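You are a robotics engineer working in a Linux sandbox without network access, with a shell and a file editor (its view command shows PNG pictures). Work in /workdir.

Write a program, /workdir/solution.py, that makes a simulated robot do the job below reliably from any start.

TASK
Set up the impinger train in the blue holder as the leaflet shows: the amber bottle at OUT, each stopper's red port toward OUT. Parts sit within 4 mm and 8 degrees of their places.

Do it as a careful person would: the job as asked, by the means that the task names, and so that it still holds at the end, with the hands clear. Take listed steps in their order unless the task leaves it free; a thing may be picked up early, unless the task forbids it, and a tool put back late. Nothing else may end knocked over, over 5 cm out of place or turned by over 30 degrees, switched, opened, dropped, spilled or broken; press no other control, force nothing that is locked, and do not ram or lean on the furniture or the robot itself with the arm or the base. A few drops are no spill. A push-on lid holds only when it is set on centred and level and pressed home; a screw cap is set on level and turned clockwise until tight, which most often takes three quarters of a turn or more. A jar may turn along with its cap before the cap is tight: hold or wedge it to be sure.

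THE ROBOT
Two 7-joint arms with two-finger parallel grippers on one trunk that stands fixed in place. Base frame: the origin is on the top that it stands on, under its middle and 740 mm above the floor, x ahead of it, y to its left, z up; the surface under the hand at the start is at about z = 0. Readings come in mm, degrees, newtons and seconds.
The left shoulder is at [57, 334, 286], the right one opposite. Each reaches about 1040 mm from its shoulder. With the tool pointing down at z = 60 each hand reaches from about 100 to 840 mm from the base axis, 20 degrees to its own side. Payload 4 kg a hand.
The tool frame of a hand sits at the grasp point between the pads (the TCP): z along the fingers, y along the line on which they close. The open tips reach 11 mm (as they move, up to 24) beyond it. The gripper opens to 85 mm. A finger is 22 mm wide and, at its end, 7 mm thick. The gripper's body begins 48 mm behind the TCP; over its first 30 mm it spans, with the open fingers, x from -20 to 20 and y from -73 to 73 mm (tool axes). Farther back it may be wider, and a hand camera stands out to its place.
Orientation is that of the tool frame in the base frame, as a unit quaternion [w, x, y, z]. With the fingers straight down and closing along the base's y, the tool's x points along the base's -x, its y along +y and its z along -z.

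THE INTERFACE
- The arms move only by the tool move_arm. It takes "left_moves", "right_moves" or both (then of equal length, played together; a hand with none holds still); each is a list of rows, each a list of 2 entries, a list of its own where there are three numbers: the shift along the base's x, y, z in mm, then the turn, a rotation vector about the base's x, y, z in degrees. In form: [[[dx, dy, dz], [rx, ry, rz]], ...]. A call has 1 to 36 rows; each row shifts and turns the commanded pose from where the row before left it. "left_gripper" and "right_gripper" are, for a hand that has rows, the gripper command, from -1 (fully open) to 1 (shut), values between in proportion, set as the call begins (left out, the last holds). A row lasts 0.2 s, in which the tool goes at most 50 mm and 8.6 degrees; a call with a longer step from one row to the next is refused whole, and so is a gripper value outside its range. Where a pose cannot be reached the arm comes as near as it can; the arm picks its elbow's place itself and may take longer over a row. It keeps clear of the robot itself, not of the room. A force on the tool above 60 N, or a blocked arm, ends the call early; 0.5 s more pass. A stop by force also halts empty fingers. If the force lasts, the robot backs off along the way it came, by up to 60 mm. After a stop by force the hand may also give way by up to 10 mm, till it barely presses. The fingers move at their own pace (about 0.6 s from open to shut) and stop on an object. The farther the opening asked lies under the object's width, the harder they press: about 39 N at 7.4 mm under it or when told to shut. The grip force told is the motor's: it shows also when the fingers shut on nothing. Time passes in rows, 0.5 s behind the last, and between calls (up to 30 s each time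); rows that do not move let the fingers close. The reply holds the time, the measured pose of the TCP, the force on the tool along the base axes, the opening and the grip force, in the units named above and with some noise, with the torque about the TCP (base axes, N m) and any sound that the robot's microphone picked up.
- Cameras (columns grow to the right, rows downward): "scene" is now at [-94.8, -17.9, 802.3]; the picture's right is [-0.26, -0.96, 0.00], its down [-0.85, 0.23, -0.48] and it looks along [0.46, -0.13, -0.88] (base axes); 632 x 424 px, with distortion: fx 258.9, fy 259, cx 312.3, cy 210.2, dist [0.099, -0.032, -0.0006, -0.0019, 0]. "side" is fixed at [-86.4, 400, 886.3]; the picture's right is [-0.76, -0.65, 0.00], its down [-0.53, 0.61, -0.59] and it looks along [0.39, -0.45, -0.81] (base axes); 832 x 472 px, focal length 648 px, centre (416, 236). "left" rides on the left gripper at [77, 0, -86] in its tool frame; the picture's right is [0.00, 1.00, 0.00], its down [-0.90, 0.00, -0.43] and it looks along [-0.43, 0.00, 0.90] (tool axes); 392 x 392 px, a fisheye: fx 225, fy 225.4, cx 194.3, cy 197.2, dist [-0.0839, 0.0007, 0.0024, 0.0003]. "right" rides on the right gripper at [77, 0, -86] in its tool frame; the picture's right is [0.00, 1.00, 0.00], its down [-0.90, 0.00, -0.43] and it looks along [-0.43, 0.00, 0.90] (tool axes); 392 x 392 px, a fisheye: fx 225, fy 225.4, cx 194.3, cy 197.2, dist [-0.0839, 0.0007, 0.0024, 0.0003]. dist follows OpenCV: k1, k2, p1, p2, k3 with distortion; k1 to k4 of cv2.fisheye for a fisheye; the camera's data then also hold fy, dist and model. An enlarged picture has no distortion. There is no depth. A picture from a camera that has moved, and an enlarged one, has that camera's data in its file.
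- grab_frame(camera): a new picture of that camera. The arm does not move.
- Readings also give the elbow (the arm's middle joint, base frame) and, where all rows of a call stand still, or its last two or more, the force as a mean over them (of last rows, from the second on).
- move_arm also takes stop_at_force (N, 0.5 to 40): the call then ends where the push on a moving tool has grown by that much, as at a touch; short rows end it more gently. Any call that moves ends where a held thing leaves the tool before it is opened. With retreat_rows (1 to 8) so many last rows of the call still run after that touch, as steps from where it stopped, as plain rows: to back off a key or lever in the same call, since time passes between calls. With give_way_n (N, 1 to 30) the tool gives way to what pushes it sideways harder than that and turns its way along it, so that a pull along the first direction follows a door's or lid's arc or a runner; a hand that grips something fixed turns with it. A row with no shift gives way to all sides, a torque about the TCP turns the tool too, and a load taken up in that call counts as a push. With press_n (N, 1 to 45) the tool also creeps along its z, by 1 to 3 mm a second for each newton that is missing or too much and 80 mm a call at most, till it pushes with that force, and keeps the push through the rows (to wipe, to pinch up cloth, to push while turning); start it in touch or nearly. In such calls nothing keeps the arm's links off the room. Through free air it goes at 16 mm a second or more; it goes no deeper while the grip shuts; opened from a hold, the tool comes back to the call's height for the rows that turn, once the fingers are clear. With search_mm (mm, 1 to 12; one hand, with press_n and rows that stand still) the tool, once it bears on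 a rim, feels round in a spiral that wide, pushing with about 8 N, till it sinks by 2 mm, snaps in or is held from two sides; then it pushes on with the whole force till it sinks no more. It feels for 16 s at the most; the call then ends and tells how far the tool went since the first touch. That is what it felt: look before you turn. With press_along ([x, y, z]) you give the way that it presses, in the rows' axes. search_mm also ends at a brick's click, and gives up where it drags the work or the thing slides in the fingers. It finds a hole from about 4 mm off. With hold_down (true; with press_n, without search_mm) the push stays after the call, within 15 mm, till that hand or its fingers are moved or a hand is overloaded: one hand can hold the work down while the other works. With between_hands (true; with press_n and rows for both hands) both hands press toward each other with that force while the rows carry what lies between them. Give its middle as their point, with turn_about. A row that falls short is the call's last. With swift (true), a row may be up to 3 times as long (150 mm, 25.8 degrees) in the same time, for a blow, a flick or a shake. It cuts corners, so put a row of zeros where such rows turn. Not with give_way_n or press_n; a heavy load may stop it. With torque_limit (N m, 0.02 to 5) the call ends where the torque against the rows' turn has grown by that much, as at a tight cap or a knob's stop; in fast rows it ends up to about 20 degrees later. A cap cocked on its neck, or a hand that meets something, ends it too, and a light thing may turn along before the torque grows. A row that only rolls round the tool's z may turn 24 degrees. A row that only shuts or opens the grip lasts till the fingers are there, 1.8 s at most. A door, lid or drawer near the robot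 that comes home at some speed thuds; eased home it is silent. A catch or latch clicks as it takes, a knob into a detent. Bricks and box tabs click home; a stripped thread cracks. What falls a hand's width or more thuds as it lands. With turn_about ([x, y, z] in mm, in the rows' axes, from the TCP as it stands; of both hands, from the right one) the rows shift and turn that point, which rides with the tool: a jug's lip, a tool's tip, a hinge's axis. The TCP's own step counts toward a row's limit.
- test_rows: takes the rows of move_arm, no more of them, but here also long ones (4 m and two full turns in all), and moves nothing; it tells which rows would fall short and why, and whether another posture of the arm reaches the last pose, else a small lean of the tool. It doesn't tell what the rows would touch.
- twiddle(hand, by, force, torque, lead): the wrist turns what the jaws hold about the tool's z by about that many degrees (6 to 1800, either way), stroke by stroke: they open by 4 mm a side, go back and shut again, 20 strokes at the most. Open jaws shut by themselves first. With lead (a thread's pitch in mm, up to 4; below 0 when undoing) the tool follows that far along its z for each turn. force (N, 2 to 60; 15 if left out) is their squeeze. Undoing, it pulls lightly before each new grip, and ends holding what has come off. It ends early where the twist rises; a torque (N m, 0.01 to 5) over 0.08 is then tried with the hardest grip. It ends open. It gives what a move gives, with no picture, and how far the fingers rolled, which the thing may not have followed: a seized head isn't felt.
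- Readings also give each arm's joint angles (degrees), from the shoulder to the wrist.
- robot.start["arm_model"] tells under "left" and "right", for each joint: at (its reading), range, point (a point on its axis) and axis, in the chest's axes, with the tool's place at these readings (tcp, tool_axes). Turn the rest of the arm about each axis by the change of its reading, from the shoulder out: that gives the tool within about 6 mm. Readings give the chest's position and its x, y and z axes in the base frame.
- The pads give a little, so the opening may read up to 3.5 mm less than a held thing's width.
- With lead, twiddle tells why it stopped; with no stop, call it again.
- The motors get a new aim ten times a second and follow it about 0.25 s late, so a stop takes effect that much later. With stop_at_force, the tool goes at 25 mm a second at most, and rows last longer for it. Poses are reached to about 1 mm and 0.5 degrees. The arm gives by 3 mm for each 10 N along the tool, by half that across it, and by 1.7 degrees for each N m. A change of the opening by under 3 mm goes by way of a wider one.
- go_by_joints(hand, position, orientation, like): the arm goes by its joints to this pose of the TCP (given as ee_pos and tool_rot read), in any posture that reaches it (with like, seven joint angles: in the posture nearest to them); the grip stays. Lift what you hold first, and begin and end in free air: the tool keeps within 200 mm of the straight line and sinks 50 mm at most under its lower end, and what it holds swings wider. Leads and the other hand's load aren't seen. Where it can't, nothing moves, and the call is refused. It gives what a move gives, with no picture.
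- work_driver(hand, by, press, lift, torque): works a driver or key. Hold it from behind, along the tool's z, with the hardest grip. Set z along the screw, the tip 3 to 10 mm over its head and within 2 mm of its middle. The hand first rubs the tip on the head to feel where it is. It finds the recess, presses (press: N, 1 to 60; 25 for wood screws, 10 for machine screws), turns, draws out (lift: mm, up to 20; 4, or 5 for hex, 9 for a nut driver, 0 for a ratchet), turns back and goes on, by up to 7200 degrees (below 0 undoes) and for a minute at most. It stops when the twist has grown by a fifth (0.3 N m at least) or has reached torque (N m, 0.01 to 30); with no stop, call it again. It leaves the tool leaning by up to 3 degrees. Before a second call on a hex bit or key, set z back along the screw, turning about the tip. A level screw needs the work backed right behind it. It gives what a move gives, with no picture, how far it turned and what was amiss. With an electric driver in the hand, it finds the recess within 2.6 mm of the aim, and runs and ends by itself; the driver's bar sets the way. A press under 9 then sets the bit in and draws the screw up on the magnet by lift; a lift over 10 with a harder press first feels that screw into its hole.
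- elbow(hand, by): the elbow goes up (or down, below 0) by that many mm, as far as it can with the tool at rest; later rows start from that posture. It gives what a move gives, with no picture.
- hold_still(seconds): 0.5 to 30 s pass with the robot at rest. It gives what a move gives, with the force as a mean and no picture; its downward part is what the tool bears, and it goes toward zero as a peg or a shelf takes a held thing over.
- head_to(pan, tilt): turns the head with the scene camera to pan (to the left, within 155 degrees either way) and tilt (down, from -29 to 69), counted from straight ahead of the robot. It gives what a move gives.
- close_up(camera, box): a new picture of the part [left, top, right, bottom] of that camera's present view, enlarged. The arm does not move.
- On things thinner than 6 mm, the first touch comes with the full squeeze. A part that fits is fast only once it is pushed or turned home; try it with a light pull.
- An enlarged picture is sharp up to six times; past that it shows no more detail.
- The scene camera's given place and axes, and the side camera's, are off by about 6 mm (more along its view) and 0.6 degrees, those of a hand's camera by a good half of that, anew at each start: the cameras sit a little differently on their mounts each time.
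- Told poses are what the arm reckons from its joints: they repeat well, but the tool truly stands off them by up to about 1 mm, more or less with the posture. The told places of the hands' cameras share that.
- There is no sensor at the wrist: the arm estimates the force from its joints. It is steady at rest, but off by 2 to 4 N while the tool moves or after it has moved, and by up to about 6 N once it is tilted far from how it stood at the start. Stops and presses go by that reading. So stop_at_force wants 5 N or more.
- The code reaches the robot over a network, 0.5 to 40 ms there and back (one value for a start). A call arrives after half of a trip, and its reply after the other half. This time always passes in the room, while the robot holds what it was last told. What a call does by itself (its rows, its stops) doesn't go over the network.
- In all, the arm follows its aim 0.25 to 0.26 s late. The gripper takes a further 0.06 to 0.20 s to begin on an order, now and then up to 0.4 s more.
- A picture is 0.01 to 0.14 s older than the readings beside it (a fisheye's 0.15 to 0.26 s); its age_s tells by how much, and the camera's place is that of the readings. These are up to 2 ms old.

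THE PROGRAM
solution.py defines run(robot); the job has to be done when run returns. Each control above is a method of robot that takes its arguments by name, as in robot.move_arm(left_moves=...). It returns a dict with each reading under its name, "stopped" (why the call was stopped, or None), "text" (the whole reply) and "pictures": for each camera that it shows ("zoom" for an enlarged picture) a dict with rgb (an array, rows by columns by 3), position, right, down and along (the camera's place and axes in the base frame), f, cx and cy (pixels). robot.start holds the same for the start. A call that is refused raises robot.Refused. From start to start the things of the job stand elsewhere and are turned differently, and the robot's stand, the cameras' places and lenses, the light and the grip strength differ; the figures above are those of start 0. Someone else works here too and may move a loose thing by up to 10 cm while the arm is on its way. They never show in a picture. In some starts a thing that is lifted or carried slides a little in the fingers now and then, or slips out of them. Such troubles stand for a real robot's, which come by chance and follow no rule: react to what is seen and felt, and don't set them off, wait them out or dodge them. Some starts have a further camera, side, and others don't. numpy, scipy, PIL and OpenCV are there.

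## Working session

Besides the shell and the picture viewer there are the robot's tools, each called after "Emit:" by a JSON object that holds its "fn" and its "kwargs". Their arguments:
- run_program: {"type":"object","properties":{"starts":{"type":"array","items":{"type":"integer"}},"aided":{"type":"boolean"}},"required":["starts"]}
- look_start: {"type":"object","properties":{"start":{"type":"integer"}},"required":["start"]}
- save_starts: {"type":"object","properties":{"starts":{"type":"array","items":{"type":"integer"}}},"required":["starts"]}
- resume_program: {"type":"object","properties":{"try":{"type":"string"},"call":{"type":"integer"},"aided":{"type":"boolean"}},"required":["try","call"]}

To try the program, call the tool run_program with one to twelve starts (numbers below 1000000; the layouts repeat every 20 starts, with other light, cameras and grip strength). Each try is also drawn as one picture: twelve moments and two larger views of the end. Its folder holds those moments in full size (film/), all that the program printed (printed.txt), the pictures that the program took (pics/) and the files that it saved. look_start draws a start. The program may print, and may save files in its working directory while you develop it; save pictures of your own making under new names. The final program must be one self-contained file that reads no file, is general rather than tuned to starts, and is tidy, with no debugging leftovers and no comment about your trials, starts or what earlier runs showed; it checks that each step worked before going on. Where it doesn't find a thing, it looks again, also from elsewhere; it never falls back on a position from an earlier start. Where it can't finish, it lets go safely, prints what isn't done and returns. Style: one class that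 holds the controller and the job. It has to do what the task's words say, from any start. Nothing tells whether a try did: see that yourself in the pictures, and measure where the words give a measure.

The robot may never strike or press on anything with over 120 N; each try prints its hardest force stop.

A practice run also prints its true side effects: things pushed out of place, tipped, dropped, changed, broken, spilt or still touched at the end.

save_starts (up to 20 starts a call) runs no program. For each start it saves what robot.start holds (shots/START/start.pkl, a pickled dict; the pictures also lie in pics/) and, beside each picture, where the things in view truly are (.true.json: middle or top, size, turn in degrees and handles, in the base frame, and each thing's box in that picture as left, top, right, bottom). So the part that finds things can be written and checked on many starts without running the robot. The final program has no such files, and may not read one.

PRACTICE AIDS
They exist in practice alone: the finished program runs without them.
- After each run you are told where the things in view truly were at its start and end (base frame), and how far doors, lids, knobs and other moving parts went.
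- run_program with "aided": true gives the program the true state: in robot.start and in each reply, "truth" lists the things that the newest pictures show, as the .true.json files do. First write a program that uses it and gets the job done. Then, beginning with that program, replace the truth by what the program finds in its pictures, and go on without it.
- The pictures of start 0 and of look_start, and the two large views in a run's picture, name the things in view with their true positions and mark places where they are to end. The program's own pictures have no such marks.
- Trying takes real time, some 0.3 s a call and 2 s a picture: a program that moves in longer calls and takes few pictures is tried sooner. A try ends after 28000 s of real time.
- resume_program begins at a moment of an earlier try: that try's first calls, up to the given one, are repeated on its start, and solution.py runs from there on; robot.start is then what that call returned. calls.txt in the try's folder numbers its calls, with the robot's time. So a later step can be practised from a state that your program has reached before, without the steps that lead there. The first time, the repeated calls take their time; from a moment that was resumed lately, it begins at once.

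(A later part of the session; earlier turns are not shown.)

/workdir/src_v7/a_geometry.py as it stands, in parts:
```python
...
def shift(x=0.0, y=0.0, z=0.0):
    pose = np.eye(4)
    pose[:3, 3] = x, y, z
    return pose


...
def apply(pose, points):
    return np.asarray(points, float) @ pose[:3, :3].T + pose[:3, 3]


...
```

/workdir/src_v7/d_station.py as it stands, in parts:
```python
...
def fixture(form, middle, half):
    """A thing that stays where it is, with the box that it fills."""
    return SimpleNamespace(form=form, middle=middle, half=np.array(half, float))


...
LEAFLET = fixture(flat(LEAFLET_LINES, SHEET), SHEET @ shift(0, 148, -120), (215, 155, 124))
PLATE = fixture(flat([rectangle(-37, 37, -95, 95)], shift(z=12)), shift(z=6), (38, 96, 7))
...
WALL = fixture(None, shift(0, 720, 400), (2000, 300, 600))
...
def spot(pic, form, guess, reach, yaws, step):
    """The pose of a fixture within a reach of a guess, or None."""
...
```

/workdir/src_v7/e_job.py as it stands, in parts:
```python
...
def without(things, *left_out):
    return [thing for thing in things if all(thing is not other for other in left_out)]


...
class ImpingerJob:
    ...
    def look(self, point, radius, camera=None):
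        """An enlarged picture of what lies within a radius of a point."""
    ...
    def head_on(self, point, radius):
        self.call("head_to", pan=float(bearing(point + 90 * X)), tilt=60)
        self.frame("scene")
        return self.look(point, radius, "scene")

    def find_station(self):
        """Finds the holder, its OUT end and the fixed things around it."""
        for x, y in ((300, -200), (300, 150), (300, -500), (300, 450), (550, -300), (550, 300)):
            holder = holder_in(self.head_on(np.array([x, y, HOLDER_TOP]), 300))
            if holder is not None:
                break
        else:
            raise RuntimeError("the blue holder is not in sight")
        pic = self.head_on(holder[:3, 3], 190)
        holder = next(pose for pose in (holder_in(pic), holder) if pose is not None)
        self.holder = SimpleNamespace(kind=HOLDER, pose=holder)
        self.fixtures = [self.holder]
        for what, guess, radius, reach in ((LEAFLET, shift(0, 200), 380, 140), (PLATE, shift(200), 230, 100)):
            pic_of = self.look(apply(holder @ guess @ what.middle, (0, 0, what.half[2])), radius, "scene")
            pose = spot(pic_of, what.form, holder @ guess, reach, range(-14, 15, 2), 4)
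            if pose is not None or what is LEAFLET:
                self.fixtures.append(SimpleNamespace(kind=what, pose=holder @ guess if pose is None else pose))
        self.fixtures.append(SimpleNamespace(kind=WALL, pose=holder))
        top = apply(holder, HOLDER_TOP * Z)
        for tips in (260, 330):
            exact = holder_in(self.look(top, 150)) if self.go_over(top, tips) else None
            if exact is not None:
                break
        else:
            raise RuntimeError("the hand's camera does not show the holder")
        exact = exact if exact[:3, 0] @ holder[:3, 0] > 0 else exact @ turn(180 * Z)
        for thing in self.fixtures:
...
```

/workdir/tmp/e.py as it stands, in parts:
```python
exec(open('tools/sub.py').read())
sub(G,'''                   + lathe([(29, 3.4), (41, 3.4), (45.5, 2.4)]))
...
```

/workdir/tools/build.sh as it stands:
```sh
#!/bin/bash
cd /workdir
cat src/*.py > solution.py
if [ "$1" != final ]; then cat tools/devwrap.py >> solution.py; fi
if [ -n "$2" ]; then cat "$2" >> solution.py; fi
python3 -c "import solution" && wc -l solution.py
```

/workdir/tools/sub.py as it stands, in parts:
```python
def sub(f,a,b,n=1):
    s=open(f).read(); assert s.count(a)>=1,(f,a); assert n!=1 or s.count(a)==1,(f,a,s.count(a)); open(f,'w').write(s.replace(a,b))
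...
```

```bash
cd /workdir; cat src/c_find.py src/d_arm.py src/d_station.py
```

```text
# ---------------------------------------------------------------- finding loose parts

def colour_match(pic, what, pose):
    """How well the part's coloured piece fills a patch of its colour, up to 1."""
    if what.colour is None:
        mask = ~np.any([tint(pic, colour) for colour in ("amber", "red", "green", "purple")], 0)
    else:
        mask = tint(pic, what.colour)
    body, piece = np.zeros((2, *mask.shape), np.uint8)
    for s in what.form.solids:
        hull = cv2.convexHull(project(pic, apply(pose, np.vstack(s.ends))).round().astype(np.int32))
        cv2.fillConvexPoly(body, hull, 1)
        if s is what.form.solids[0]:
            piece[:] = body
        elif what is STOPPER and apply(inverse(pose), pic.eye)[2] < 0:
            cv2.fillConvexPoly(piece, hull, 0)
    if not piece.any():
        return 0.0
    if what.colour is None:
        return 1 - 5 * (~mask[piece > 0]).mean()
    away = cv2.distanceTransform(1 - body, cv2.DIST_L2, 3) / scale_at(pic, pose[:3, 3])
    around = (away > 2) & (away < 7)
    return mask[piece > 0].mean() - 1.5 * mask[around].sum() / max(around.sum(), 1)


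def seen_as(what, pose):
    """A tube that stands in its rack shows only its head; a lying bottle's graduation tells its ends apart."""
    if pose[2, 2] > 0.9:
        return TUBE_HEAD if what is TUBE else what.form
    return BOTTLE_SIDE if what is CLEAR or what is AMBER else what.form


def in_full(pic, what, pose):
    corners = np.vstack([end[::6] for s in seen_as(what, pose).solids for end in s.ends])
    return within(pic, project(pic, apply(pose, corners)), -3).all()


def resting_fit(pic, what, pose, step, screen, reaches=(3, 2, 1.5)):
    """Fits a part that rests on the table."""
    standing = pose[2, 2] > 0.99
    centre = apply(pose, what.mark)
    freedom = [5, 5, 0, 0, 0, 0 if standing and what.period == 15 else 10]
    pose = align([(pic, seen_as(what, pose))], pose, shift(*centre), freedom, reaches, step, screen)
    if what is STOPPER and not standing:
        pose = align([(pic, what.form)], pose, pose, [0, 0, 0, 0, 0, 20], reaches, step, screen)
    return pose


def match(pic, what, pixel, reach, ways, screen):
    """The resting pose in which a part explains the picture best near a pixel, and its score."""
    best = SimpleNamespace(kind=what, pose=None, score=0.0)
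    for poses in ways:
        tries = []
        for pose in poses:
            mark = apply(pose, what.mark)
            point = on_level(pic, pixel, mark[2])
            shifts = shifts_within((reach, reach, 0), 1.3) / scale_at(pic, point)
            tries.append(best_shift([(pic, seen_as(what, pose))], shift(*(point - mark)) @ pose, shifts, 2.5))
        for merit, pose in sorted(tries, key=lambda t: -t[0])[:2]:
            if merit > 0.2:
                pose = resting_fit(pic, what, pose, 1.5, screen)
                score = agreement(pic, seen_as(what, pose), pose, 1.5, screen)
                score *= np.clip(colour_match(pic, what, pose) / 0.55, 0, 1)
                if score > best.score:
                    best.pose, best.score = pose, score
        if best.score > 0.68:
            break
    return best


def seeds(pic, what):
    """Pixels at which a part of this kind may be, each with how far off it may be."""
    if what.colour is None:
        busy = cv2.blur(length(edge_field(pic, 1.0)), (41, 41))
        pixels = grid(*[np.arange(14, size, 28) for size in busy.shape[::-1]]).reshape(-1, 2)
        return [(pixel, 15) for pixel in pixels if busy[pixel[1], pixel[0]] > 0.06]
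    mask = tint(pic, what.colour).astype(np.uint8)
    mask = cv2.morphologyEx(mask, cv2.MORPH_CLOSE, np.ones((3, 3)))
    mask = cv2.morphologyEx(mask, cv2.MORPH_OPEN, np.ones((3, 3)))
    piece = what.form.solids[0]
    if what.colour == "black":  # it runs into shadows, so the thickest spots count instead of the middles
        radius = piece.radii[0] * scale_at(pic, on_level(pic, np.array(mask.shape[::-1]) / 2, what.mark[2]))
        depth = cv2.GaussianBlur(cv2.distanceTransform(np.pad(mask, 1), cv2.DIST_L2, 5)[1:-1, 1:-1], (0, 0), 1.5)
        peaks = (depth == ndimage.maximum_filter(depth, 2 * round(radius) + 1)) & (abs(depth / radius - 1) < 0.6)
        return [(pixel, round(0.5 * radius) + 2) for pixel in np.argwhere(peaks)[:30, ::-1].astype(float)]
    _, _, stats, centres = cv2.connectedComponentsWithStats(mask)
    found = []
    for area, centre in zip(stats[1:, cv2.CC_STAT_AREA], centres[1:]):
        scale = scale_at(pic, on_level(pic, centre, what.mark[2]))
        if 0.6 * piece.radii[0] ** 2 < area / scale ** 2 < 8 * piece.radii[0] * (piece.radii[0] + piece.long):
            found.append((centre, round(0.3 * piece.long * scale) + 2))
    return found


def mark_of(part):
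    return apply(part.pose, part.kind.mark)


def leeway(part):
    """How far a part that rests on the table may likely be off, and the turns that are worth trying."""
    lying, hexagonal = part.pose[2, 2] < 0.9, part.kind is BARB
    spins = [0, -15, 15, 30][:4 if hexagonal else 1]
    turns = grid(spins, [0], [0, -5, 5]) if lying else grid([0], [0], spins)
    freedom = [3, 3, 0, 4 * (lying and hexagonal), 0, 6 * (lying or part.kind.period > 15)]
    return np.array(freedom), turns.reshape(-1, 3)


def overlap(a, b):
    """Whether two finds claim the same room."""
    radii = sum(part.kind.form.solids[0].radii[0] for part in (a, b))
    return length((mark_of(a) - mark_of(b))[:2]) < max(radii, 16) - 2


def detect(pic, kinds, allowed, screen, fallen):
    """The parts of these kinds in a picture, at points that allowed accepts; lying clear bottles only with fallen."""
    finds = []
    for what in kinds:
        ways = what.rests if what.colour or fallen else what.rests[:1]
        for pixel, reach in seeds(pic, what):
            if within(pic, pixel, 10) and allowed(on_level(pic, pixel, what.mark[2]), pic.eye):
                finds.append(match(pic, what, pixel, reach, ways, screen))
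    parts = []
    for find in sorted(finds, key=lambda find: -find.score):
        shows = find.score > (0.3 if find.kind.colour else 0.44) and allowed(mark_of(find), pic.eye)
        if shows and not any(overlap(find, part) for part in parts):
            parts.append(find)
    return [part for part in parts if in_full(pic, part.kind, part.pose)]


# ---------------------------------------------------------------- arm and gripper

SHOULDER, UPPER_ARM, FOREARM, HAND = 86, 421, 314, 309
STEEPEST = 56
OPENING, RELEASE = 14, 8  # how much wider than a part the fingers open to take it and to let it go
OUTWARD = turn(180 * X)
CAMERA = shift(77, 0, -86) @ turn(-25.5 * Y) @ turn(90 * Z)


def shoulder(hand):
    return np.array([60.0, 330 * HANDS[hand], 286])


def posture(hand, poses):
    """The joint angles, with the elbow up, for tool poses, and how far they keep off the limits and the robot."""
    x, z = poses[..., :3, 0], poses[..., :3, 2]
    wrist = poses[..., :3, 3] - HAND * z - shoulder(hand)
    span, out = length(wrist), unit(wrist * [1, 1, 0])
    across = np.cross(Z, out)

    def corner(a, b, opposite):
        return np.arccos(np.clip((a * a + b * b - opposite * opposite) / (2 * a * b), -1, 1))

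    def about(axis, a, b):
        return np.arctan2((np.cross(a, b) * axis).sum(-1), (a * b).sum(-1))

    rise = np.arcsin(wrist[..., 2] / span) + corner(UPPER_ARM, span, FOREARM)
    fore = unit(wrist - UPPER_ARM * (np.cos(rise)[..., None] * out + np.sin(rise)[..., None] * Z))
    hinge = unit(np.cross(fore, z))
    upper = [about(Z, X, out), np.pi / 2 - rise, 0 * span, np.pi - corner(UPPER_ARM, FOREARM, span)]
    lower = [about(fore, across, hinge), about(hinge, fore, z), about(-z, np.cross(z, hinge), x)]
    angles = np.degrees(np.stack(upper + lower, -1))
    low, high = np.array([[-150, -60, -1e3, 14, -100, 8, -160], [150, 100, 1e3, 143, 100, 110, 160]])
    spine = poses[..., None, :3, 3] - z[..., None, :] * np.array([[75], [140], [220], [HAND]])
    columns = np.min([length((spine - column)[..., :2]) for column in (0, *map(shoulder, HANDS))], 0)
    room = (columns - np.where(spine[..., 2] > 170, 130, 116)).min(-1)
    return angles, np.minimum(np.minimum(angles - low, high - angles).min(-1), room / 2)


def swing(hand, start, end, roll_now, inward):
    """Poses from start to end that go round the arm's base, drawn inward, and keep the wrist's roll in range."""
    def spelled(pose, roll_near):
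        wrist = pose[:3, 3] - HAND * pose[:3, 2] - shoulder(hand)
        local = turn(-bearing(wrist) * Z) @ pose @ OUTWARD
        lean = unit(np.cross(Z, local[:3, 2])) * angle_between(Z, local[:3, 2])
        roll = roll_near + wrap(bearing((turn(-lean) @ local)[:3, 0]) - roll_near)
        return np.array([bearing(wrist), length(wrist[:2]), pose[2, 3], roll, *lean])

    poses = []
    ends = spelled(start, roll_now), spelled(end, posture(hand, end)[0][6])
    for angle, (way, radius, height, roll, *lean) in zip(np.linspace(0, np.pi, 25), np.linspace(*ends, 25)):
        radius -= np.clip(radius - 400, 0, inward * np.sin(angle))
        wrist = shift(*shoulder(hand)[:2]) @ turn(way * Z) @ shift(radius) @ turn(lean) @ turn(roll * Z)
        pose = wrist @ OUTWARD @ shift(z=HAND)
        pose[2, 3] = height
        poses.append(pose)
    return np.array(poses)


def ball_points(poses, balls):
    """Where balls that ride on the tool are at each of its poses."""
    return np.einsum("pij,bj->pbi", poses[:, :3, :3], balls[:, :3]) + poses[:, None, :3, 3]


def skirting(poses, balls):
    """The poses, pushed outward where the balls would come too near one of the shoulders."""
    poses = np.array(poses)
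    for hand in HANDS:
        away = ball_points(poses, balls) - shoulder(hand)
        needed = np.sqrt(np.maximum((SHOULDER + balls[:, 3]) ** 2 - away[..., 2] ** 2, 0))
        short = np.maximum(needed - length(away[..., :2]), 0)
        poses[:, :2, 3] += short.max(1)[:, None] * unit((short[..., None] * away[..., :2]).sum(1))
    return poses


def rows_along(poses, pace):
    """Rows for move_arm that follow the poses at up to pace mm a row, gently at both ends."""
    turns = [turn_of(b @ inverse(a)) for a, b in zip(poses, poses[1:])]
    costs = np.maximum(length(np.diff([pose[:3, 3] for pose in poses], axis=0)) / pace, length(np.array(turns)) / 8)
    run = np.append(0, np.cumsum(costs + 1e-6))
    count = 1
    while True:
        speeds = np.minimum(1, np.minimum(np.arange(count) + 1, count - np.arange(count)) / 2.5)
        if speeds.sum() >= run[-1]:
            break
        count += 1
    stops = [poses[0]]
    for at in np.cumsum(speeds) / speeds.sum() * run[-1]:
        i = int(np.clip(np.searchsorted(run, at) - 1, 0, len(turns) - 1))
        stops.append(between(poses[i], poses[i + 1], (at - run[i]) / (run[i + 1] - run[i])))
    return [[(b - a)[:3, 3].tolist(), turn_of(b @ inverse(a)).tolist()] for a, b in zip(stops, stops[1:])]


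def fingertip(width):
    """How far the fingers reach beyond the TCP at this opening."""
    return np.sqrt(57.49 ** 2 - (width / 2 - 5.7) ** 2) - 33


def pad_edges(width):
    """The edges of the finger pads that the hand's own camera sees."""
    edges = np.array([[(11, 1.54, -35.5), (11, 1.54, -6)], [(11, 6.53, -35.5), (11, 6.53, -6)],
                      [(11, 2.5, -37.5), (11, 5.5, -37.5)], [(-11, 0, -33), (-11, 0, -6)], [(-5, 0, 0), (5, 0, 0)],
                      [(9.5, 2.5, -1.32), (9.5, 5.5, -1.32)]]) + [0, width / 2, fingertip(width) + 0.1]
    return shape(lines=[*edges, *(edges * [1, -1, 1])])


@lru_cache(None)
def tool_balls(width):
    """The hand as balls: x, y, z and radius in the tool frame."""
    finger = [(x, 3.8, z, 3.9) for x in (-7, 0, 7) for z in (-4, -11, -18, -26, -34)]
    finger += [(0, 7.5, z, 7.5) for z in (-13, -22, -31)] + [(0, 19, -47, 13), (12, 7, -44, 8), (-12, 7, -44, 8)]
    half = np.vstack([np.array(finger) + [0, width / 2, fingertip(width), 0],
                      [(0, max(42, width / 2 + 12), -68, 21), (0, 22, -72, 20), (52, 22, -168, 31)]])
    body = [(0, 0, -100, 39), (82, 0, -98, 27), (50, 0, -112, 16)] + [(0, 0, -z, 48) for z in (140, 190, 245, 300)]
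    return np.vstack([half, half * [1, -1, 1, 1], body])


def part_balls(what, pose):
    """A part as balls."""
    balls = []
    for s in what.form.solids:
        radius = max(s.radii)
        for along in np.linspace(0, s.long, 2 + int(s.long / 12)):
            balls.append((*apply(pose, s.start + along * s.axes[2]), radius))
    return np.array(balls)


def behind_fingers(tool, width, points, eye):
    """Which points the fingers or the palm hide from the eye."""
    points, eye = apply(inverse(tool), points), apply(inverse(tool), eye)
    ahead = points[:, None] + unit(eye - points)[:, None] * np.geomspace(0.5, 500, 110)[:, None]
    x, y, z = abs(ahead[..., 0]), abs(ahead[..., 1]) - width / 2, ahead[..., 2] - fingertip(width)
    pad = (x < 11.3) & (y > -0.3) & (y < 7.8) & (z < 0.3) & (z > -38)
    link = (x < 8) & (y > 7) & (y < 15) & (z < -6) & (z > -44)
    knuckle = (x < 20) & (y > 0) & (y < 32) & (z < -36) & (z > -70)
    palm = (x < 38) & (y + width / 2 < 60) & (ahead[..., 2] < -62) & (ahead[..., 2] > -150)
    return (pad | link | knuckle | palm).any(1)


def grips(what):
    """How the fingers can hold a kind of part.

    Each grip has its height on the part, its turn, how far the tips reach past it, its width and its cost.
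    """
    for lean in (0, 10, -10, 20, -20, 30, -30, 37, -37, 45, -45, 53, -53, 70, -70, 90, -90, 110, -110):
        tipped = turn((180 + lean) * Y)
        above_tips = 5 + np.cos(np.radians(lean)) + 6 * np.sin(np.radians(abs(lean)))
        if what is BEND:
            for way in (0, 180):
                yield 5 + above_tips, turn((way + 90) * Z) @ tipped, 6, 52, 100
                for roll in (0, 12, -12, 24, -24, 36, -36, 72, -72, 85, -85) * (abs(lean) < 60):
                    yield 34, turn(roll * X) @ turn(way * Z) @ tipped, 11, 12, abs(roll) * 0.7
        else:
            sunk = {BARB.name: 5, TUBE.name: 1.5}.get(what.name, 0) * (abs(lean) > 40)
            for way in range(0, 360, 15):
                yield what.tips - sunk + above_tips, turn(way * Z) @ tipped, 6, what.width, 0


def lean_of(tools):
    return np.degrees(np.arccos(np.clip(-tools[..., 2, 2], -1, 1)))


def grasps(what, pose):
    """The ways to take a resting part: the tool's pose and the held point in its frame, the width and the cost."""
    ways = []
    for height, turned, beyond, width, cost in grips(what):
        tool = pose @ shift(z=height) @ turned @ shift(z=beyond - fingertip(width))
        balls = np.vstack([tool_balls(width), tool_balls(width + OPENING)])
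        lift = 0.8 - (apply(tool, balls[:, :3])[:, 2] - balls[:, 3]).min()
        if lean_of(tool) < STEEPEST and lift < (1 if pose[2, 2] > 0.9 else 8):
            grasp = inverse(pose) @ shift(z=max(lift, 0)) @ tool
            cost += sum(lean + lean ** 2 / 90 for lean in (lean_of(tool), lean_of(grasp))) + 12 * max(lift, 0)
            ways.append(SimpleNamespace(grasp=grasp, point=height * Z, width=width, cost=cost))
    return ways


# ---------------------------------------------------------------- the station

def flat(lines, pose):
    return shape(lines=[apply(pose, [(x, y, 0) for x, y in line]) for line in lines])


def rectangle(x0, x1, y0, y1):
    return [(x0, y0), (x1, y0), (x1, y1), (x0, y1), (x0, y0)]


def fixture(form, middle, half):
    """A thing that stays where it is, with the box that it fills."""
    return SimpleNamespace(form=form, middle=middle, half=np.array(half, float))


HOLES = [(i - 1.5) * PITCH for i in range(4)]
SHEET = shift(z=5) @ turn(60 * X)
HOLDER_LINES = [rectangle(-125, 125, -30, 30)] + [ring((x, 0, 0), 18.4)[:, :2] for x in HOLES]
LEAFLET_LINES = ([rectangle(-210, 210, 0, 297)] + [[(-202, y), (202, y)] for y in (137, 268)]
                 + [[(x, 8), (x, 268)] for x in (-101, 0, 101)])
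HOLDER = fixture(flat(HOLDER_LINES, shift(z=HOLDER_TOP)), shift(z=HOLDER_TOP / 2), (125, 30, HOLDER_TOP / 2))
LEAFLET = fixture(flat(LEAFLET_LINES, SHEET), SHEET @ shift(0, 148, -120), (215, 155, 124))
PLATE = fixture(flat([rectangle(-37, 37, -95, 95)], shift(z=12)), shift(z=6), (38, 96, 7))
RACK = fixture(None, shift(z=53), (82, 17, 53))
WALL = fixture(None, shift(0, 720, 400), (2000, 300, 600))
ROBOT = [s for hand in HANDS for s in (solid((*shoulder(hand)[:2], 0), (*shoulder(hand)[:2], 220), 48),
                                       solid((*shoulder(hand)[:2], 220), (*shoulder(hand)[:2], 340), 62))]
ROBOT += [solid((0, 0, 0), (0, 0, 115), 62), solid((-20, 0, 115), (-100, 0, 800), 45)]


def spot(pic, form, guess, reach, yaws, step):
    """The pose of a fixture within a reach of a guess, or None."""
    views = [(shrunk(pic, 1.5 / step / scale_at(pic, guess[:3, 3])), form)]
    shifts = shifts_within((reach, reach, 0), step)
    tries = [best_shift(views, guess @ turn(yaw * Z), shifts, 2.5 * step) for yaw in yaws]
    pose = max(tries, key=lambda attempt: attempt[0])[1]
    for shown in (views, [(pic, form)]):
        pose = align(shown, pose, pose, (5, 5, 0, 0, 0, 3), (3, 2, 2), 3)
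    return pose if agreement(*views[0], pose, 3) > 0.42 else None


def holder_in(pic):
    """The holder's pose, x to the right as the camera sees it, or None."""
    _, labels, stats, _ = cv2.connectedComponentsWithStats(tint(pic, "blue").astype(np.uint8))
    for label in 1 + np.argsort(-stats[1:, cv2.CC_STAT_AREA])[:6]:
        pixels = np.argwhere(labels == label)[:, ::-1]
        points = np.array([on_level(pic, pixel, HOLDER_TOP)[:2] for pixel in pixels[::1 + len(pixels) // 2000]])
        middle, sides, way = cv2.minAreaRect(points.astype(np.float32))
        if 215 < max(sides) < 300 and 45 < min(sides) < 110:
            pose = shift(*middle) @ turn((way + 90 * (sides[1] > sides[0])) * Z)
            pose = pose if apply(inverse(pose), pic.eye)[1] < 0 else pose @ turn(180 * Z)
            pose = spot(pic, HOLDER.form, pose, 24, range(-3, 4), 1.5)
            if pose is not None:
                return pose
    return None


def shows_arrow(pic, holder):
    """Whether the holder's near side bears the IN -> OUT arrow, which reads from left to right."""
    face = apply(holder, grid(np.arange(-60, 60.0), [-30], np.arange(10, 32, 0.5))[:, 0])
    red = sample(pic.rgb[..., 0], project(pic, face)).astype(float)
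    return np.median(red.max(1) / (np.median(red, 1) + 4)) > 1.4


def train(holder):
    """The leaflet's steps in order. A slot's part goes depth mm into sockets, which are points on earlier parts."""
    def slot(what, depth, *sockets):
        slots.append(SimpleNamespace(number=len(slots), kind=what, depth=depth, sockets=sockets, part=None,
                                     done=False, tries=0, jams=0))
        return slots[-1]

    slots, base = [], SimpleNamespace(part=holder)
    port, bore, head = (PORT, 0, 40), (-PORT, 0, 24), (-PORT, 0, 40)
    bottles = [slot(what, HOLDER_TOP - FLOOR, (base, (x, 0, HOLDER_TOP)))
               for what, x in zip((CLEAR, CLEAR, CLEAR, AMBER), HOLES)]
    stoppers = [slot(STOPPER, PLUG, (bottle, (0, 0, 100))) for bottle in bottles]
    for stopper in stoppers:
        slot(TUBE, 100, (stopper, bore))
    for first, second in zip(stoppers, stoppers[1:]):
        slot(BEND, PLUG, (first, port), (second, head))
    slot(FILTER, PLUG, (stoppers[0], head))
    slot(BARB, PLUG, (stoppers[-1], port))
    return slots
```

```bash
cd /workdir; cat tools/devwrap.py; ls runs | tail -14; ls runs/015_start99; cat tools/chk.py; cat tmp/exp.py
```

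```text
# ================= development logging (not part of the final file)
import pickle as _pk, time as _tm, traceback as _tb
np.set_printoptions(suppress=True, linewidth=200, precision=1)
_LOG = open('log.txt', 'w'); _FITS = []; _CALLS = []; _J = [None]
def _say(*a):
    print(*a, file=_LOG, flush=True)
_print0 = print
def print(*a, **k):
    if 'file' not in k and _J[0]: _print0('  !!', *a, file=_LOG, flush=True); a = (f'[{_J[0].step.split(" ")[0]}]', str(a[0])[:60])
    _print0(*a, **k)
_locate0 = locate
def _name(form):
    return next((k.name for k in KINDS if k.form is form), 'head' if form is TUBE_HEAD else 'holder' if form is HOLDER.form else 'fitted')
def _truth(name, pose):
    key = {'clear bottle': 'clear', 'amber bottle': 'amber', 'head': 'dip', 'dip tube': 'dip', 'glass bend': 'bend', 'inlet filter': 'filter', 'hose barb': 'barb', 'fitted': 'stopper'}.get(name, name)
    c = apply(pose, [0, 0, {'clear': 50, 'amber': 50, 'dip': 58, 'filter': 23, 'barb': 23}.get(key, 20)])
    T = [t for t in _J[0].truth if key in t['name']]
    if not T: return f'c {c} yaw {bearing(pose[:3, 0]):.1f} tilt {angle_between(pose[:3, 2], Z):.1f}'
    t = min(T, key=lambda t: length(c - t['centre']))
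    return f"c {c} err {c - t['centre']} yaw {bearing(pose[:3, 0]):.1f}/{t.get('yaw')} tilt {angle_between(pose[:3, 2], Z):.1f}/{t.get('tilt')}"
def locate(pic, form, guesses, frame, reach, freedom, screen):
    p, s = _locate0(pic, form, guesses, frame, reach, freedom, screen)
    j = _J[0]; import sys
    who = sys._getframe(1).f_code.co_name
    if who == 'sight': who = sys._getframe(2).f_code.co_name
    if who == 'fit': who = 'check_grip'
    wide = who == 'check_grip' and len(guesses) > 1
    if who == 'check_grip' and not wide and sys._getframe(2).f_code.co_name == 'fit_near' and 'move' in sys._getframe(3).f_locals: who = 'recheck'
    pose = j.tool() @ j.held.taken if wide or who == 'recheck' else guesses[len(guesses) // 2 if who == 'shows_seated' else 0]
    n = _name(form); d = inverse(pose @ frame) @ p @ frame; who += '*' * wide
    if not wide and (who != 'recheck' or length(d[:3, 3]) > 3 or length(turn_of(d)) > 4): _say(f'   fit #{getattr(pic, "n", 0)} {who} {n} s {s:.2f} d {d[:3, 3]} r {turn_of(d)}', _truth(n, p))
    _FITS.append(dict(n=[getattr(pic, 'n', 0)], name=n, who=who, guess=pose, pose=p, score=s, frame=frame, reach=reach, freedom=freedom, tool=j.tool(), width=j.reading('width'),
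                      cams=[(pic.pose, pic.focal, pic.centre)], held=j.held and (j.held.kind.name, j.held.pose, j.held.point, j.held.width), holder=j.holder.pose, hand=j.hand,
                      parts=[(p.kind.name, p.pose) for p in j.seated()], step=j.step))
    return p, s
def _short(parts):
    return ' '.join(f"{p.kind.name.split()[0][:5]}{'' if p.pose[2,2] > .9 else '_L'}({p.pose[0,3]:.0f},{p.pose[1,3]:.0f}):{p.score*100:.0f}" for p in parts)
_Base = ImpingerJob
class ImpingerJob(_Base):
    def __init__(self, robot):
        super().__init__(robot); _J[0] = self; self.truth = robot.start.get('truth', []); self.n = 0; self.t0 = _tm.time(); self.step = ''
    def call(self, control, **k):
        self.n += 1
        try: r = super().call(control, **k)
        except self.robot.Refused as e:
            _say(self.n, control, 'REFUSED', e); raise
        self.truth = r.get('truth', self.truth)
        _CALLS.append((self.n, control, k, {a: b for a, b in r.items() if a != 'pictures'}))
        if control in ('move_arm', 'go_by_joints'):
            rows = k.get(f'{self.hand}_moves', []); d = np.sum([x[0] for x in rows], 0) if rows else ''
            extra = [l for l in r['text'].split('\n') if not l.startswith(('t:', 'left_', 'right_', 'chest', 'head pan', 'left joints', 'right joints'))]
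            _say(self.n, f't{r["t"]:.0f}', self.hand[0], control[:4], len(rows), d, {a: (round(b, 2) if isinstance(b, float) else b) for a, b in k.items() if 'moves' not in a and control == 'move_arm'} or '',
                 '->', np.array(self.reading('ee_pos')), 'F', np.array(self.reading('ft_force')), 'w', self.reading('width'), self.reading('grip_force'), r['stopped'] or '', ' | '.join(extra)[:300])
        return r
    def look(self, *a, **k):
        p = super().look(*a, **k); p.n = self.n; return p
    def note(self, pic, *a, **k):
        f = super().note(pic, *a, **k)
        _say(f'   note #{pic.n}', _short(f))
        _FITS.append(dict(n=[pic.n], name='note', who='note', cams=[(pic.pose, pic.focal, pic.centre)], finds=[(p.kind.name, p.pose, p.score) for p in f], step=self.step, tool=self.tool(), width=self.reading('width'),
                          holder=self.holder.pose, fixtures=[(('HOLDER', 'LEAFLET', 'PLATE', 'RACK', 'WALL')[[t.kind is k for k in (HOLDER, LEAFLET, PLATE, RACK, WALL)].index(True)], t.pose) for t in self.fixtures],
                          loose=[(p.kind.name, p.pose, p.score) for p in self.loose], parts=[(p.kind.name, p.pose) for p in self.seated()], hand=self.hand))
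        return f
    def plan(self, part, slot, later=False):
        way = super().plan(part, slot, later); import sys
        if sys._getframe(1).f_code.co_name == 'move_aside': _say(f'  room? {part.kind.name} {part.pose[:3,3]} later {later} {way.hand} cost {way.cost:.0f}')
        if sys._getframe(1).f_code.co_name == 'grip':
            _say(f'  take {part.kind.name} {part.pose[:3,3]} {way.hand} cost {way.cost:.0f}', way.hand and f'lean {lean_of(part.pose@way.grasp):.0f}/{lean_of(way.grasp):.0f} w {way.width}')
        return way
    def set_down(self, pose):
        _say('  set down', pose[:3, 3], 'up', pose[:3, 2]); return super().set_down(pose)
    def attempt(self, step, *a):
        slot = a[-1] if a and hasattr(a[-1], 'sockets') else None
        if slot:
            i = [s is slot for s in self.slots].index(True)
            self.step = f'{i + {"inspect": 20, "move_aside": 40}.get(step.__name__, 0)} {step.__name__} {slot.kind.name} try {slot.tries}'
            _say(f'== {self.step} real {_tm.time() - self.t0:.0f} cpu {_tm.process_time():.0f}')
        def traced(*a):
            try: step(*a)
            except (ValueError, LookupError, cv2.error): _say(_tb.format_exc()); raise
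        try: return super().attempt(traced, *a)
        finally: self.dump()
    def survey(self, *a):
        super().survey(*a)
        _say('MAP', _short(self.loose))
        _say('FIX', [(t.pose[:3, 3].round(1).tolist(), round(float(bearing(t.pose[:3, 0])), 1)) for t in self.fixtures])
    def dump(self):
        _pk.dump(dict(fits=_FITS, calls=_CALLS, mounts=self.mounts), open('dev.pkl', 'wb'))
    def run(self):
        try: super().run()
        except Exception:
            _say(_tb.format_exc()); _print0(_tb.format_exc()[-600:])
        _say('END real', round(_tm.time() - self.t0), 'cpu', round(_tm.process_time())); self.dump()
014_start85
014_start94
015_start54
015_start60
015_start61
015_start62
015_start63
015_start64
015_start65
015_start66
015_start67
015_start88
015_start89
015_start99
calls.txt
dev.pkl
film
film.png
log.txt
pics
printed.txt
solution.py
# usage: chk.py RUNPREFIX : montage of the last barb pictures + trouble lines
import sys
pre=sys.argv[1]; sys.argv=['x']
exec(open('tools/fv.py').read().split("if __name__")[0])
ims=[]
for d in sorted(glob.glob(f'runs/{pre}_*'),key=lambda d:int(d.split('start')[1])):
    run=d.split('/')[1]; L=open(d+'/log.txt').read()
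    print(run,'short',L.count('out of reach'),'meet',L.count('would meet'),'refused',L.count('REFUSED'),'trace',L.count('Traceback'),'setdown',L.count('set down'))
    F=[f for f in dev(run)['fits'] if f['name']=='hose barb' and f['who'] in('check_grip',)]
    if F:
        f=F[-1]; ims.append(drawfit(picof(run,f['n'][0]),[],.8,1.5,None,.8,run[4:]+f" {f['score']:.2f}"))
mont('tmp/a.png',ims,6)

_Dev = ImpingerJob
class ImpingerJob(_Dev):
    def __init__(self, robot):
        super().__init__(robot)
        self.rng = np.random.default_rng(int(abs(sum(robot.start['left_ee_pos']) + sum(robot.start['right_ee_pos'])) * 10))
        r = self.rng
        self.drops = {int(r.integers(0, 4)), int(r.integers(4, 8)), int(r.integers(8, 12)), int(r.integers(12, 17))}
        _say('DROPS', self.drops)
    def pick_up(self, part, slot):
        super().pick_up(part, slot)
        if slot.number in self.drops and 'fill' in self.step:
            self.drops.discard(slot.number); r = self.rng
            if slot.kind is TUBE:
                goal = shift(*(unit((self.holder.pose - self.order)[:3, 3] * [1, 1, 0]) * r.uniform(10, 110))) @ self.order
            else:
                goal = shift(z=r.uniform(0, 25 if slot.number < 4 else 80)) @ self.order @ turn((25 if slot.number < 4 else 12) * r.choice([-1, 1]) * Y)
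            self.play(self.rows_to([goal], 15))
            held, self.held = self.held, None
            self.play([STILL] * 4, held.width + 14)
            self.lost = self.tool()[:3, 3]
            raise RuntimeError(f'TEST drop of {slot.kind.name} at {self.lost}')
```

```bash
cd /workdir; grep -h "^FIX" runs/013_*/log.txt runs/015_*/log.txt | cut -c1-220; for d in runs/015_*; do echo $d; cat $d/printed.txt; done
```

```text
FIX [([265.6, 39.6, 0.0], -90.0), ([469.0, -14.3, 0.0], -86.2), ([297.5, -188.3, -0.0], -89.3), ([265.6, 39.6, 0.0], -89.3), ([292.7, 409.8, 0.0], -179.9)]
FIX [([315.9, 90.6, -0.0], -90.1), ([534.0, 90.9, -0.0], -89.9), ([347.2, -131.8, 0.0], -89.6), ([315.9, 90.6, -0.0], -89.8), ([345.9, 460.5, 0.0], 180.0)]
FIX [([315.9, -111.2, -0.0], -90.0), ([536.0, -110.6, -0.0], -90.6), ([344.8, -337.3, -0.0], -90.0), ([315.9, -111.2, -0.0], -90.3), ([343.0, 261.4, 0.0], -179.8)]
FIX [([316.1, -9.0, 0.0], -89.8), ([509.4, -47.4, 0.0], -93.7), ([347.7, -235.8, 0.0], -89.5), ([316.1, -9.0, 0.0], -89.5), ([346.5, 358.8, 0.0], 0.6)]
FIX [([312.2, 90.1, -0.0], -89.9), ([527.8, 90.2, -0.0], -92.9), ([341.6, -134.0, -0.0], -90.2), ([312.2, 90.1, -0.0], -90.2), ([343.1, 458.9, 0.0], -179.6)]
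FIX [([313.8, -110.6, -0.0], -90.0), ([527.2, -89.7, -0.0], -92.0), ([342.6, -333.0, -0.0], -89.6), ([313.8, -110.6, -0.0], -90.3), ([346.5, 260.1, 0.0], -179.8)]
FIX [([264.6, -61.3, 0.0], -89.7), ([480.7, -60.7, -0.0], -90.1), ([294.2, -286.6, 0.0], -90.2), ([264.6, -61.3, 0.0], -90.2), ([292.7, 311.1, 0.0], -179.8)]
FIX [([314.8, -8.8, -0.0], -89.9), ([489.2, -117.6, -0.0], -94.5), ([343.4, -233.7, -0.0], -89.9), ([314.8, -8.8, -0.0], -90.4), ([344.3, 358.6, 0.0], 0.1)]
FIX [([316.2, -108.1, 0.0], -89.7), ([513.4, -202.0, -0.0], -85.7), ([348.0, -334.7, 0.0], -89.5), ([316.2, -108.1, 0.0], -89.5), ([346.6, 259.5, 0.0], 179.9)]
FIX [([316.3, -111.0, 0.0], -90.0), ([513.4, -202.0, -0.0], -85.7), ([348.0, -334.7, 0.0], -89.5), ([316.2, -108.1, 0.0], -89.5), ([346.6, 259.5, 0.0], 179.9)]
FIX [([315.4, -61.0, -0.0], -89.9), ([527.7, -60.1, 0.0], -89.4), ([346.2, -288.8, 0.0], -90.3), ([315.4, -61.0, -0.0], -89.8), ([343.4, 311.2, 0.0], 179.9)]
FIX [([265.9, -59.4, 0.0], -89.9), ([478.5, -59.6, 0.0], -91.8), ([293.7, -287.9, 0.0], -90.3), ([265.9, -59.4, 0.0], -90.4), ([295.9, 308.6, 0.0], -179.6)]
FIX [([315.8, -10.8, -0.0], -90.0), ([521.6, -31.9, 0.0], -88.9), ([347.4, -238.3, -0.0], -89.7), ([315.8, -10.8, -0.0], -89.5), ([344.6, 360.1, 0.0], -179.8)]
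FIX [([264.0, -60.1, 0.0], -90.0), ([483.6, -62.5, -0.0], -88.8), ([294.5, -287.5, 0.0], -89.9), ([264.0, -60.1, 0.0], -89.7), ([294.6, 312.3, 0.0], 179.8)]
FIX [([314.5, -111.0, 0.0], -89.9), ([532.8, -112.6, -0.0], -89.2), ([345.8, -336.5, -0.0], -89.7), ([314.5, -111.0, 0.0], -89.8), ([342.8, 261.5, 0.0], 0.2)]
FIX [([315.4, -311.3, -0.0], -90.0), ([482.4, -419.2, -0.0], -84.7), ([348.1, -537.2, -0.0], -89.4), ([315.4, -311.3, -0.0], -89.5), ([345.1, 60.0, 0.0], -179.9)]
FIX [([318.2, 89.5, -0.0], -90.0), ([499.0, 125.5, 0.0], -89.5), ([348.2, -137.1, -0.0], -89.8), ([318.2, 89.5, -0.0], -89.9), ([346.8, 460.6, 0.0], -179.3)]
FIX [([315.1, -409.6, 0.0], -90.0), ([536.9, -492.8, -0.0], -90.4), ([345.1, -637.7, 0.0], -89.8), ([315.1, -409.6, 0.0], -89.8), ([345.1, -40.4, 0.0], -178.8)]
FIX [([314.8, 89.3, -0.0], -90.1), ([527.7, 92.4, -0.0], -89.6), ([346.7, -132.6, -0.0], -89.8), ([314.8, 89.3, -0.0], -89.5), ([344.4, 459.0, 0.0], -179.7)]
FIX [([315.4, -210.2, 0.0], -89.9), ([502.3, -179.3, 0.0], -91.4), ([342.5, -438.3, 0.0], -90.5), ([315.4, -210.2, 0.0], -90.6), ([344.9, 158.8, 0.0], 0.1)]
FIX [([315.1, -108.3, 0.0], -89.7), ([500.0, -98.1, -0.0], -91.9), ([346.5, -332.0, -0.0], -89.8), ([315.1, -108.3, 0.0], -89.9), ([345.1, 259.6, 0.0], -179.8)]
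FIX [([314.0, -110.5, 0.0], -89.9), ([534.7, -78.6, -0.0], -90.3), ([343.5, -336.7, -0.0], -89.9), ([314.0, -110.5, 0.0], -90.1), ([345.6, 261.0, 0.0], -179.9)]
FIX [([265.7, 40.5, -0.0], -90.1), ([465.9, -13.8, 0.0], -86.7), ([297.4, -185.8, -0.0], -89.4), ([265.7, 40.5, -0.0], -89.4), ([295.4, 409.8, 0.0], -0.1)]
FIX [([316.6, 88.5, -0.0], -90.0), ([540.8, 90.1, 0.0], -89.4), ([348.9, -136.7, -0.0], -89.3), ([316.6, 88.5, -0.0], -89.3), ([345.7, 459.3, 0.0], -179.5)]
FIX [([316.1, -10.7, -0.0], -89.9), ([528.7, -36.8, 0.0], -89.1), ([345.9, -240.9, -0.0], -90.0), ([316.1, -10.7, -0.0], -89.9), ([344.6, 360.9, 0.0], -179.7)]
runs/015_start54
[2] the clear bottle left the fingers
[5] the stopper is not where it was
[36] the train is set up
runs/015_start60
[36] the train is set up
runs/015_start61
[3] the amber bottle slid in the fingers
[7] the stopper is not where it was
[36] the train is set up
runs/015_start62
[5] the stopper left the fingers
[14] the glass bend slid in the fingers
[36] the train is set up
runs/015_start63
[36] the train is set up
runs/015_start64
[14] the glass bend slid in the fingers
[36] the train is set up
runs/015_start65
[36] the train is set up
runs/015_start66
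[12] the glass bend slid in the fingers
[12] the glass bend slid in the fingers
[13] the glass bend does not go in
[13] the glass bend slid in the fingers
[36] the train is set up
runs/015_start67
[36] the train is set up
runs/015_start88
[1] the clear bottle slid in the fingers
[12] the glass bend slid in the fingers
[13] the glass bend slid in the fingers
[16] the hose barb left the fingers
[36] the train is set up
runs/015_start89
[36] the train is set up
runs/015_start99
[13] the glass bend slid in the fingers
[13] the glass bend does not go in
[13] the glass bend does not go in
[13] the glass bend does not go in
[15] the inlet filter does not go in
[36] the train is set up
```

```bash
cd /workdir; cat tools/sub.py; python3 - <<'EOF'
exec(open('tools/sub.py').read())
sub(J,'''        self.fixtures = [self.holder]
        for what, guess, radius, reach in ((LEAFLET, shift(0, 200), 380, 140), (PLATE, shift(200), 230, 100)):
            pic_of = self.look(apply(holder @ guess @ what.middle, (0, 0, what.half[2])), radius, "scene")
            pose = spot(pic_of, what.form, holder @ guess, reach, range(-14, 15, 2), 4)
            if pose is not None or what is LEAFLET:
                self.fixtures.append(SimpleNamespace(kind=what, pose=holder @ guess if pose is None else pose))
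        self.fixtures.append(SimpleNamespace(kind=WALL, pose=holder))
''','''        leaflet = self.find_fixture(LEAFLET, holder @ shift(0, 200), 380, 140)
        plate = self.find_fixture(PLATE, holder @ shift(200), 230, 100)
        limit = SimpleNamespace(kind=OFF_LIMITS, pose=holder @ shift(y=420 if leaflet else 170))
        self.fixtures = without([self.holder, leaflet, plate, limit], None)
''')
sub(J,'''    def find_station(self):
        """Finds the holder, its OUT end and the fixed things around it."""
''','''    def find_fixture(self, what, around, radius, reach):
        """A fixed thing within a reach of a pose, or None; for a second look the head turns toward it."""
        point = apply(around @ what.middle, what.half[2] * Z)
        for again in (False, True):
            pic = self.head_on(point, radius) if again else self.look(point, radius, "scene")
            pose = spot(pic, what.form, around, reach * (1 + again / 2), range(-14, 15, 2), 4)
            if pose is not None:
                return SimpleNamespace(kind=what, pose=pose)
        return None

    def find_station(self):
        """Finds the holder, its OUT end and the fixed things around it.

        The room behind the leaflet is off limits, or all that is behind the holder if no leaflet shows.
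        """
''')
sub(S,'''WALL = fixture(None, shift(0, 720, 400), (2000, 300, 600))''','''OFF_LIMITS = fixture(None, shift(0, 300, 400), (2000, 300, 600))''')
EOF
grep -n "WALL" src/* tools/*.py | cut -c1-150
```

```text
def sub(f,a,b,n=1):
    s=open(f).read(); assert s.count(a)>=1,(f,a); assert n!=1 or s.count(a)==1,(f,a,s.count(a)); open(f,'w').write(s.replace(a,b))
G='src/a_geometry.py'; J='src/e_job.py'; F='src/c_find.py'; V='src/b_vision.py'; A='src/d_arm.py'; S='src/d_station.py'
tools/devwrap.py:63:                          holder=self.holder.pose, fixtures=[(('HOLDER', 'LEAFLET', 'PLATE', 'RACK', 'WALL')[[t.kind is k for k in
```

```bash
cd /workdir; sed -i 's/PLATE, RACK, WALL)\]/PLATE, RACK, OFF_LIMITS)]/' tools/devwrap.py; grep -n "WALL" tools/*.py | cut -c1-220; grep -ln "WALL" tools/* tmp/*.py 2>/dev/null; tools/build.sh final; rm -f log.txt; awk 'length>120' solution.py | wc -l; python3 -m pyflakes solution.py 2>&1 | head; grep -n "truth\|start[0-9]\|open(" solution.py | head
```

```text
tools/devwrap.py:63:                          holder=self.holder.pose, fixtures=[(('HOLDER', 'LEAFLET', 'PLATE', 'RACK', 'WALL')[[t.kind is k for k in (HOLDER, LEAFLET, PLATE, RACK, OFF_LIMITS)].index(True)], t.pose) for
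tools/devwrap.py
1653 solution.py
0
python3.13: No module named pyflakes
```

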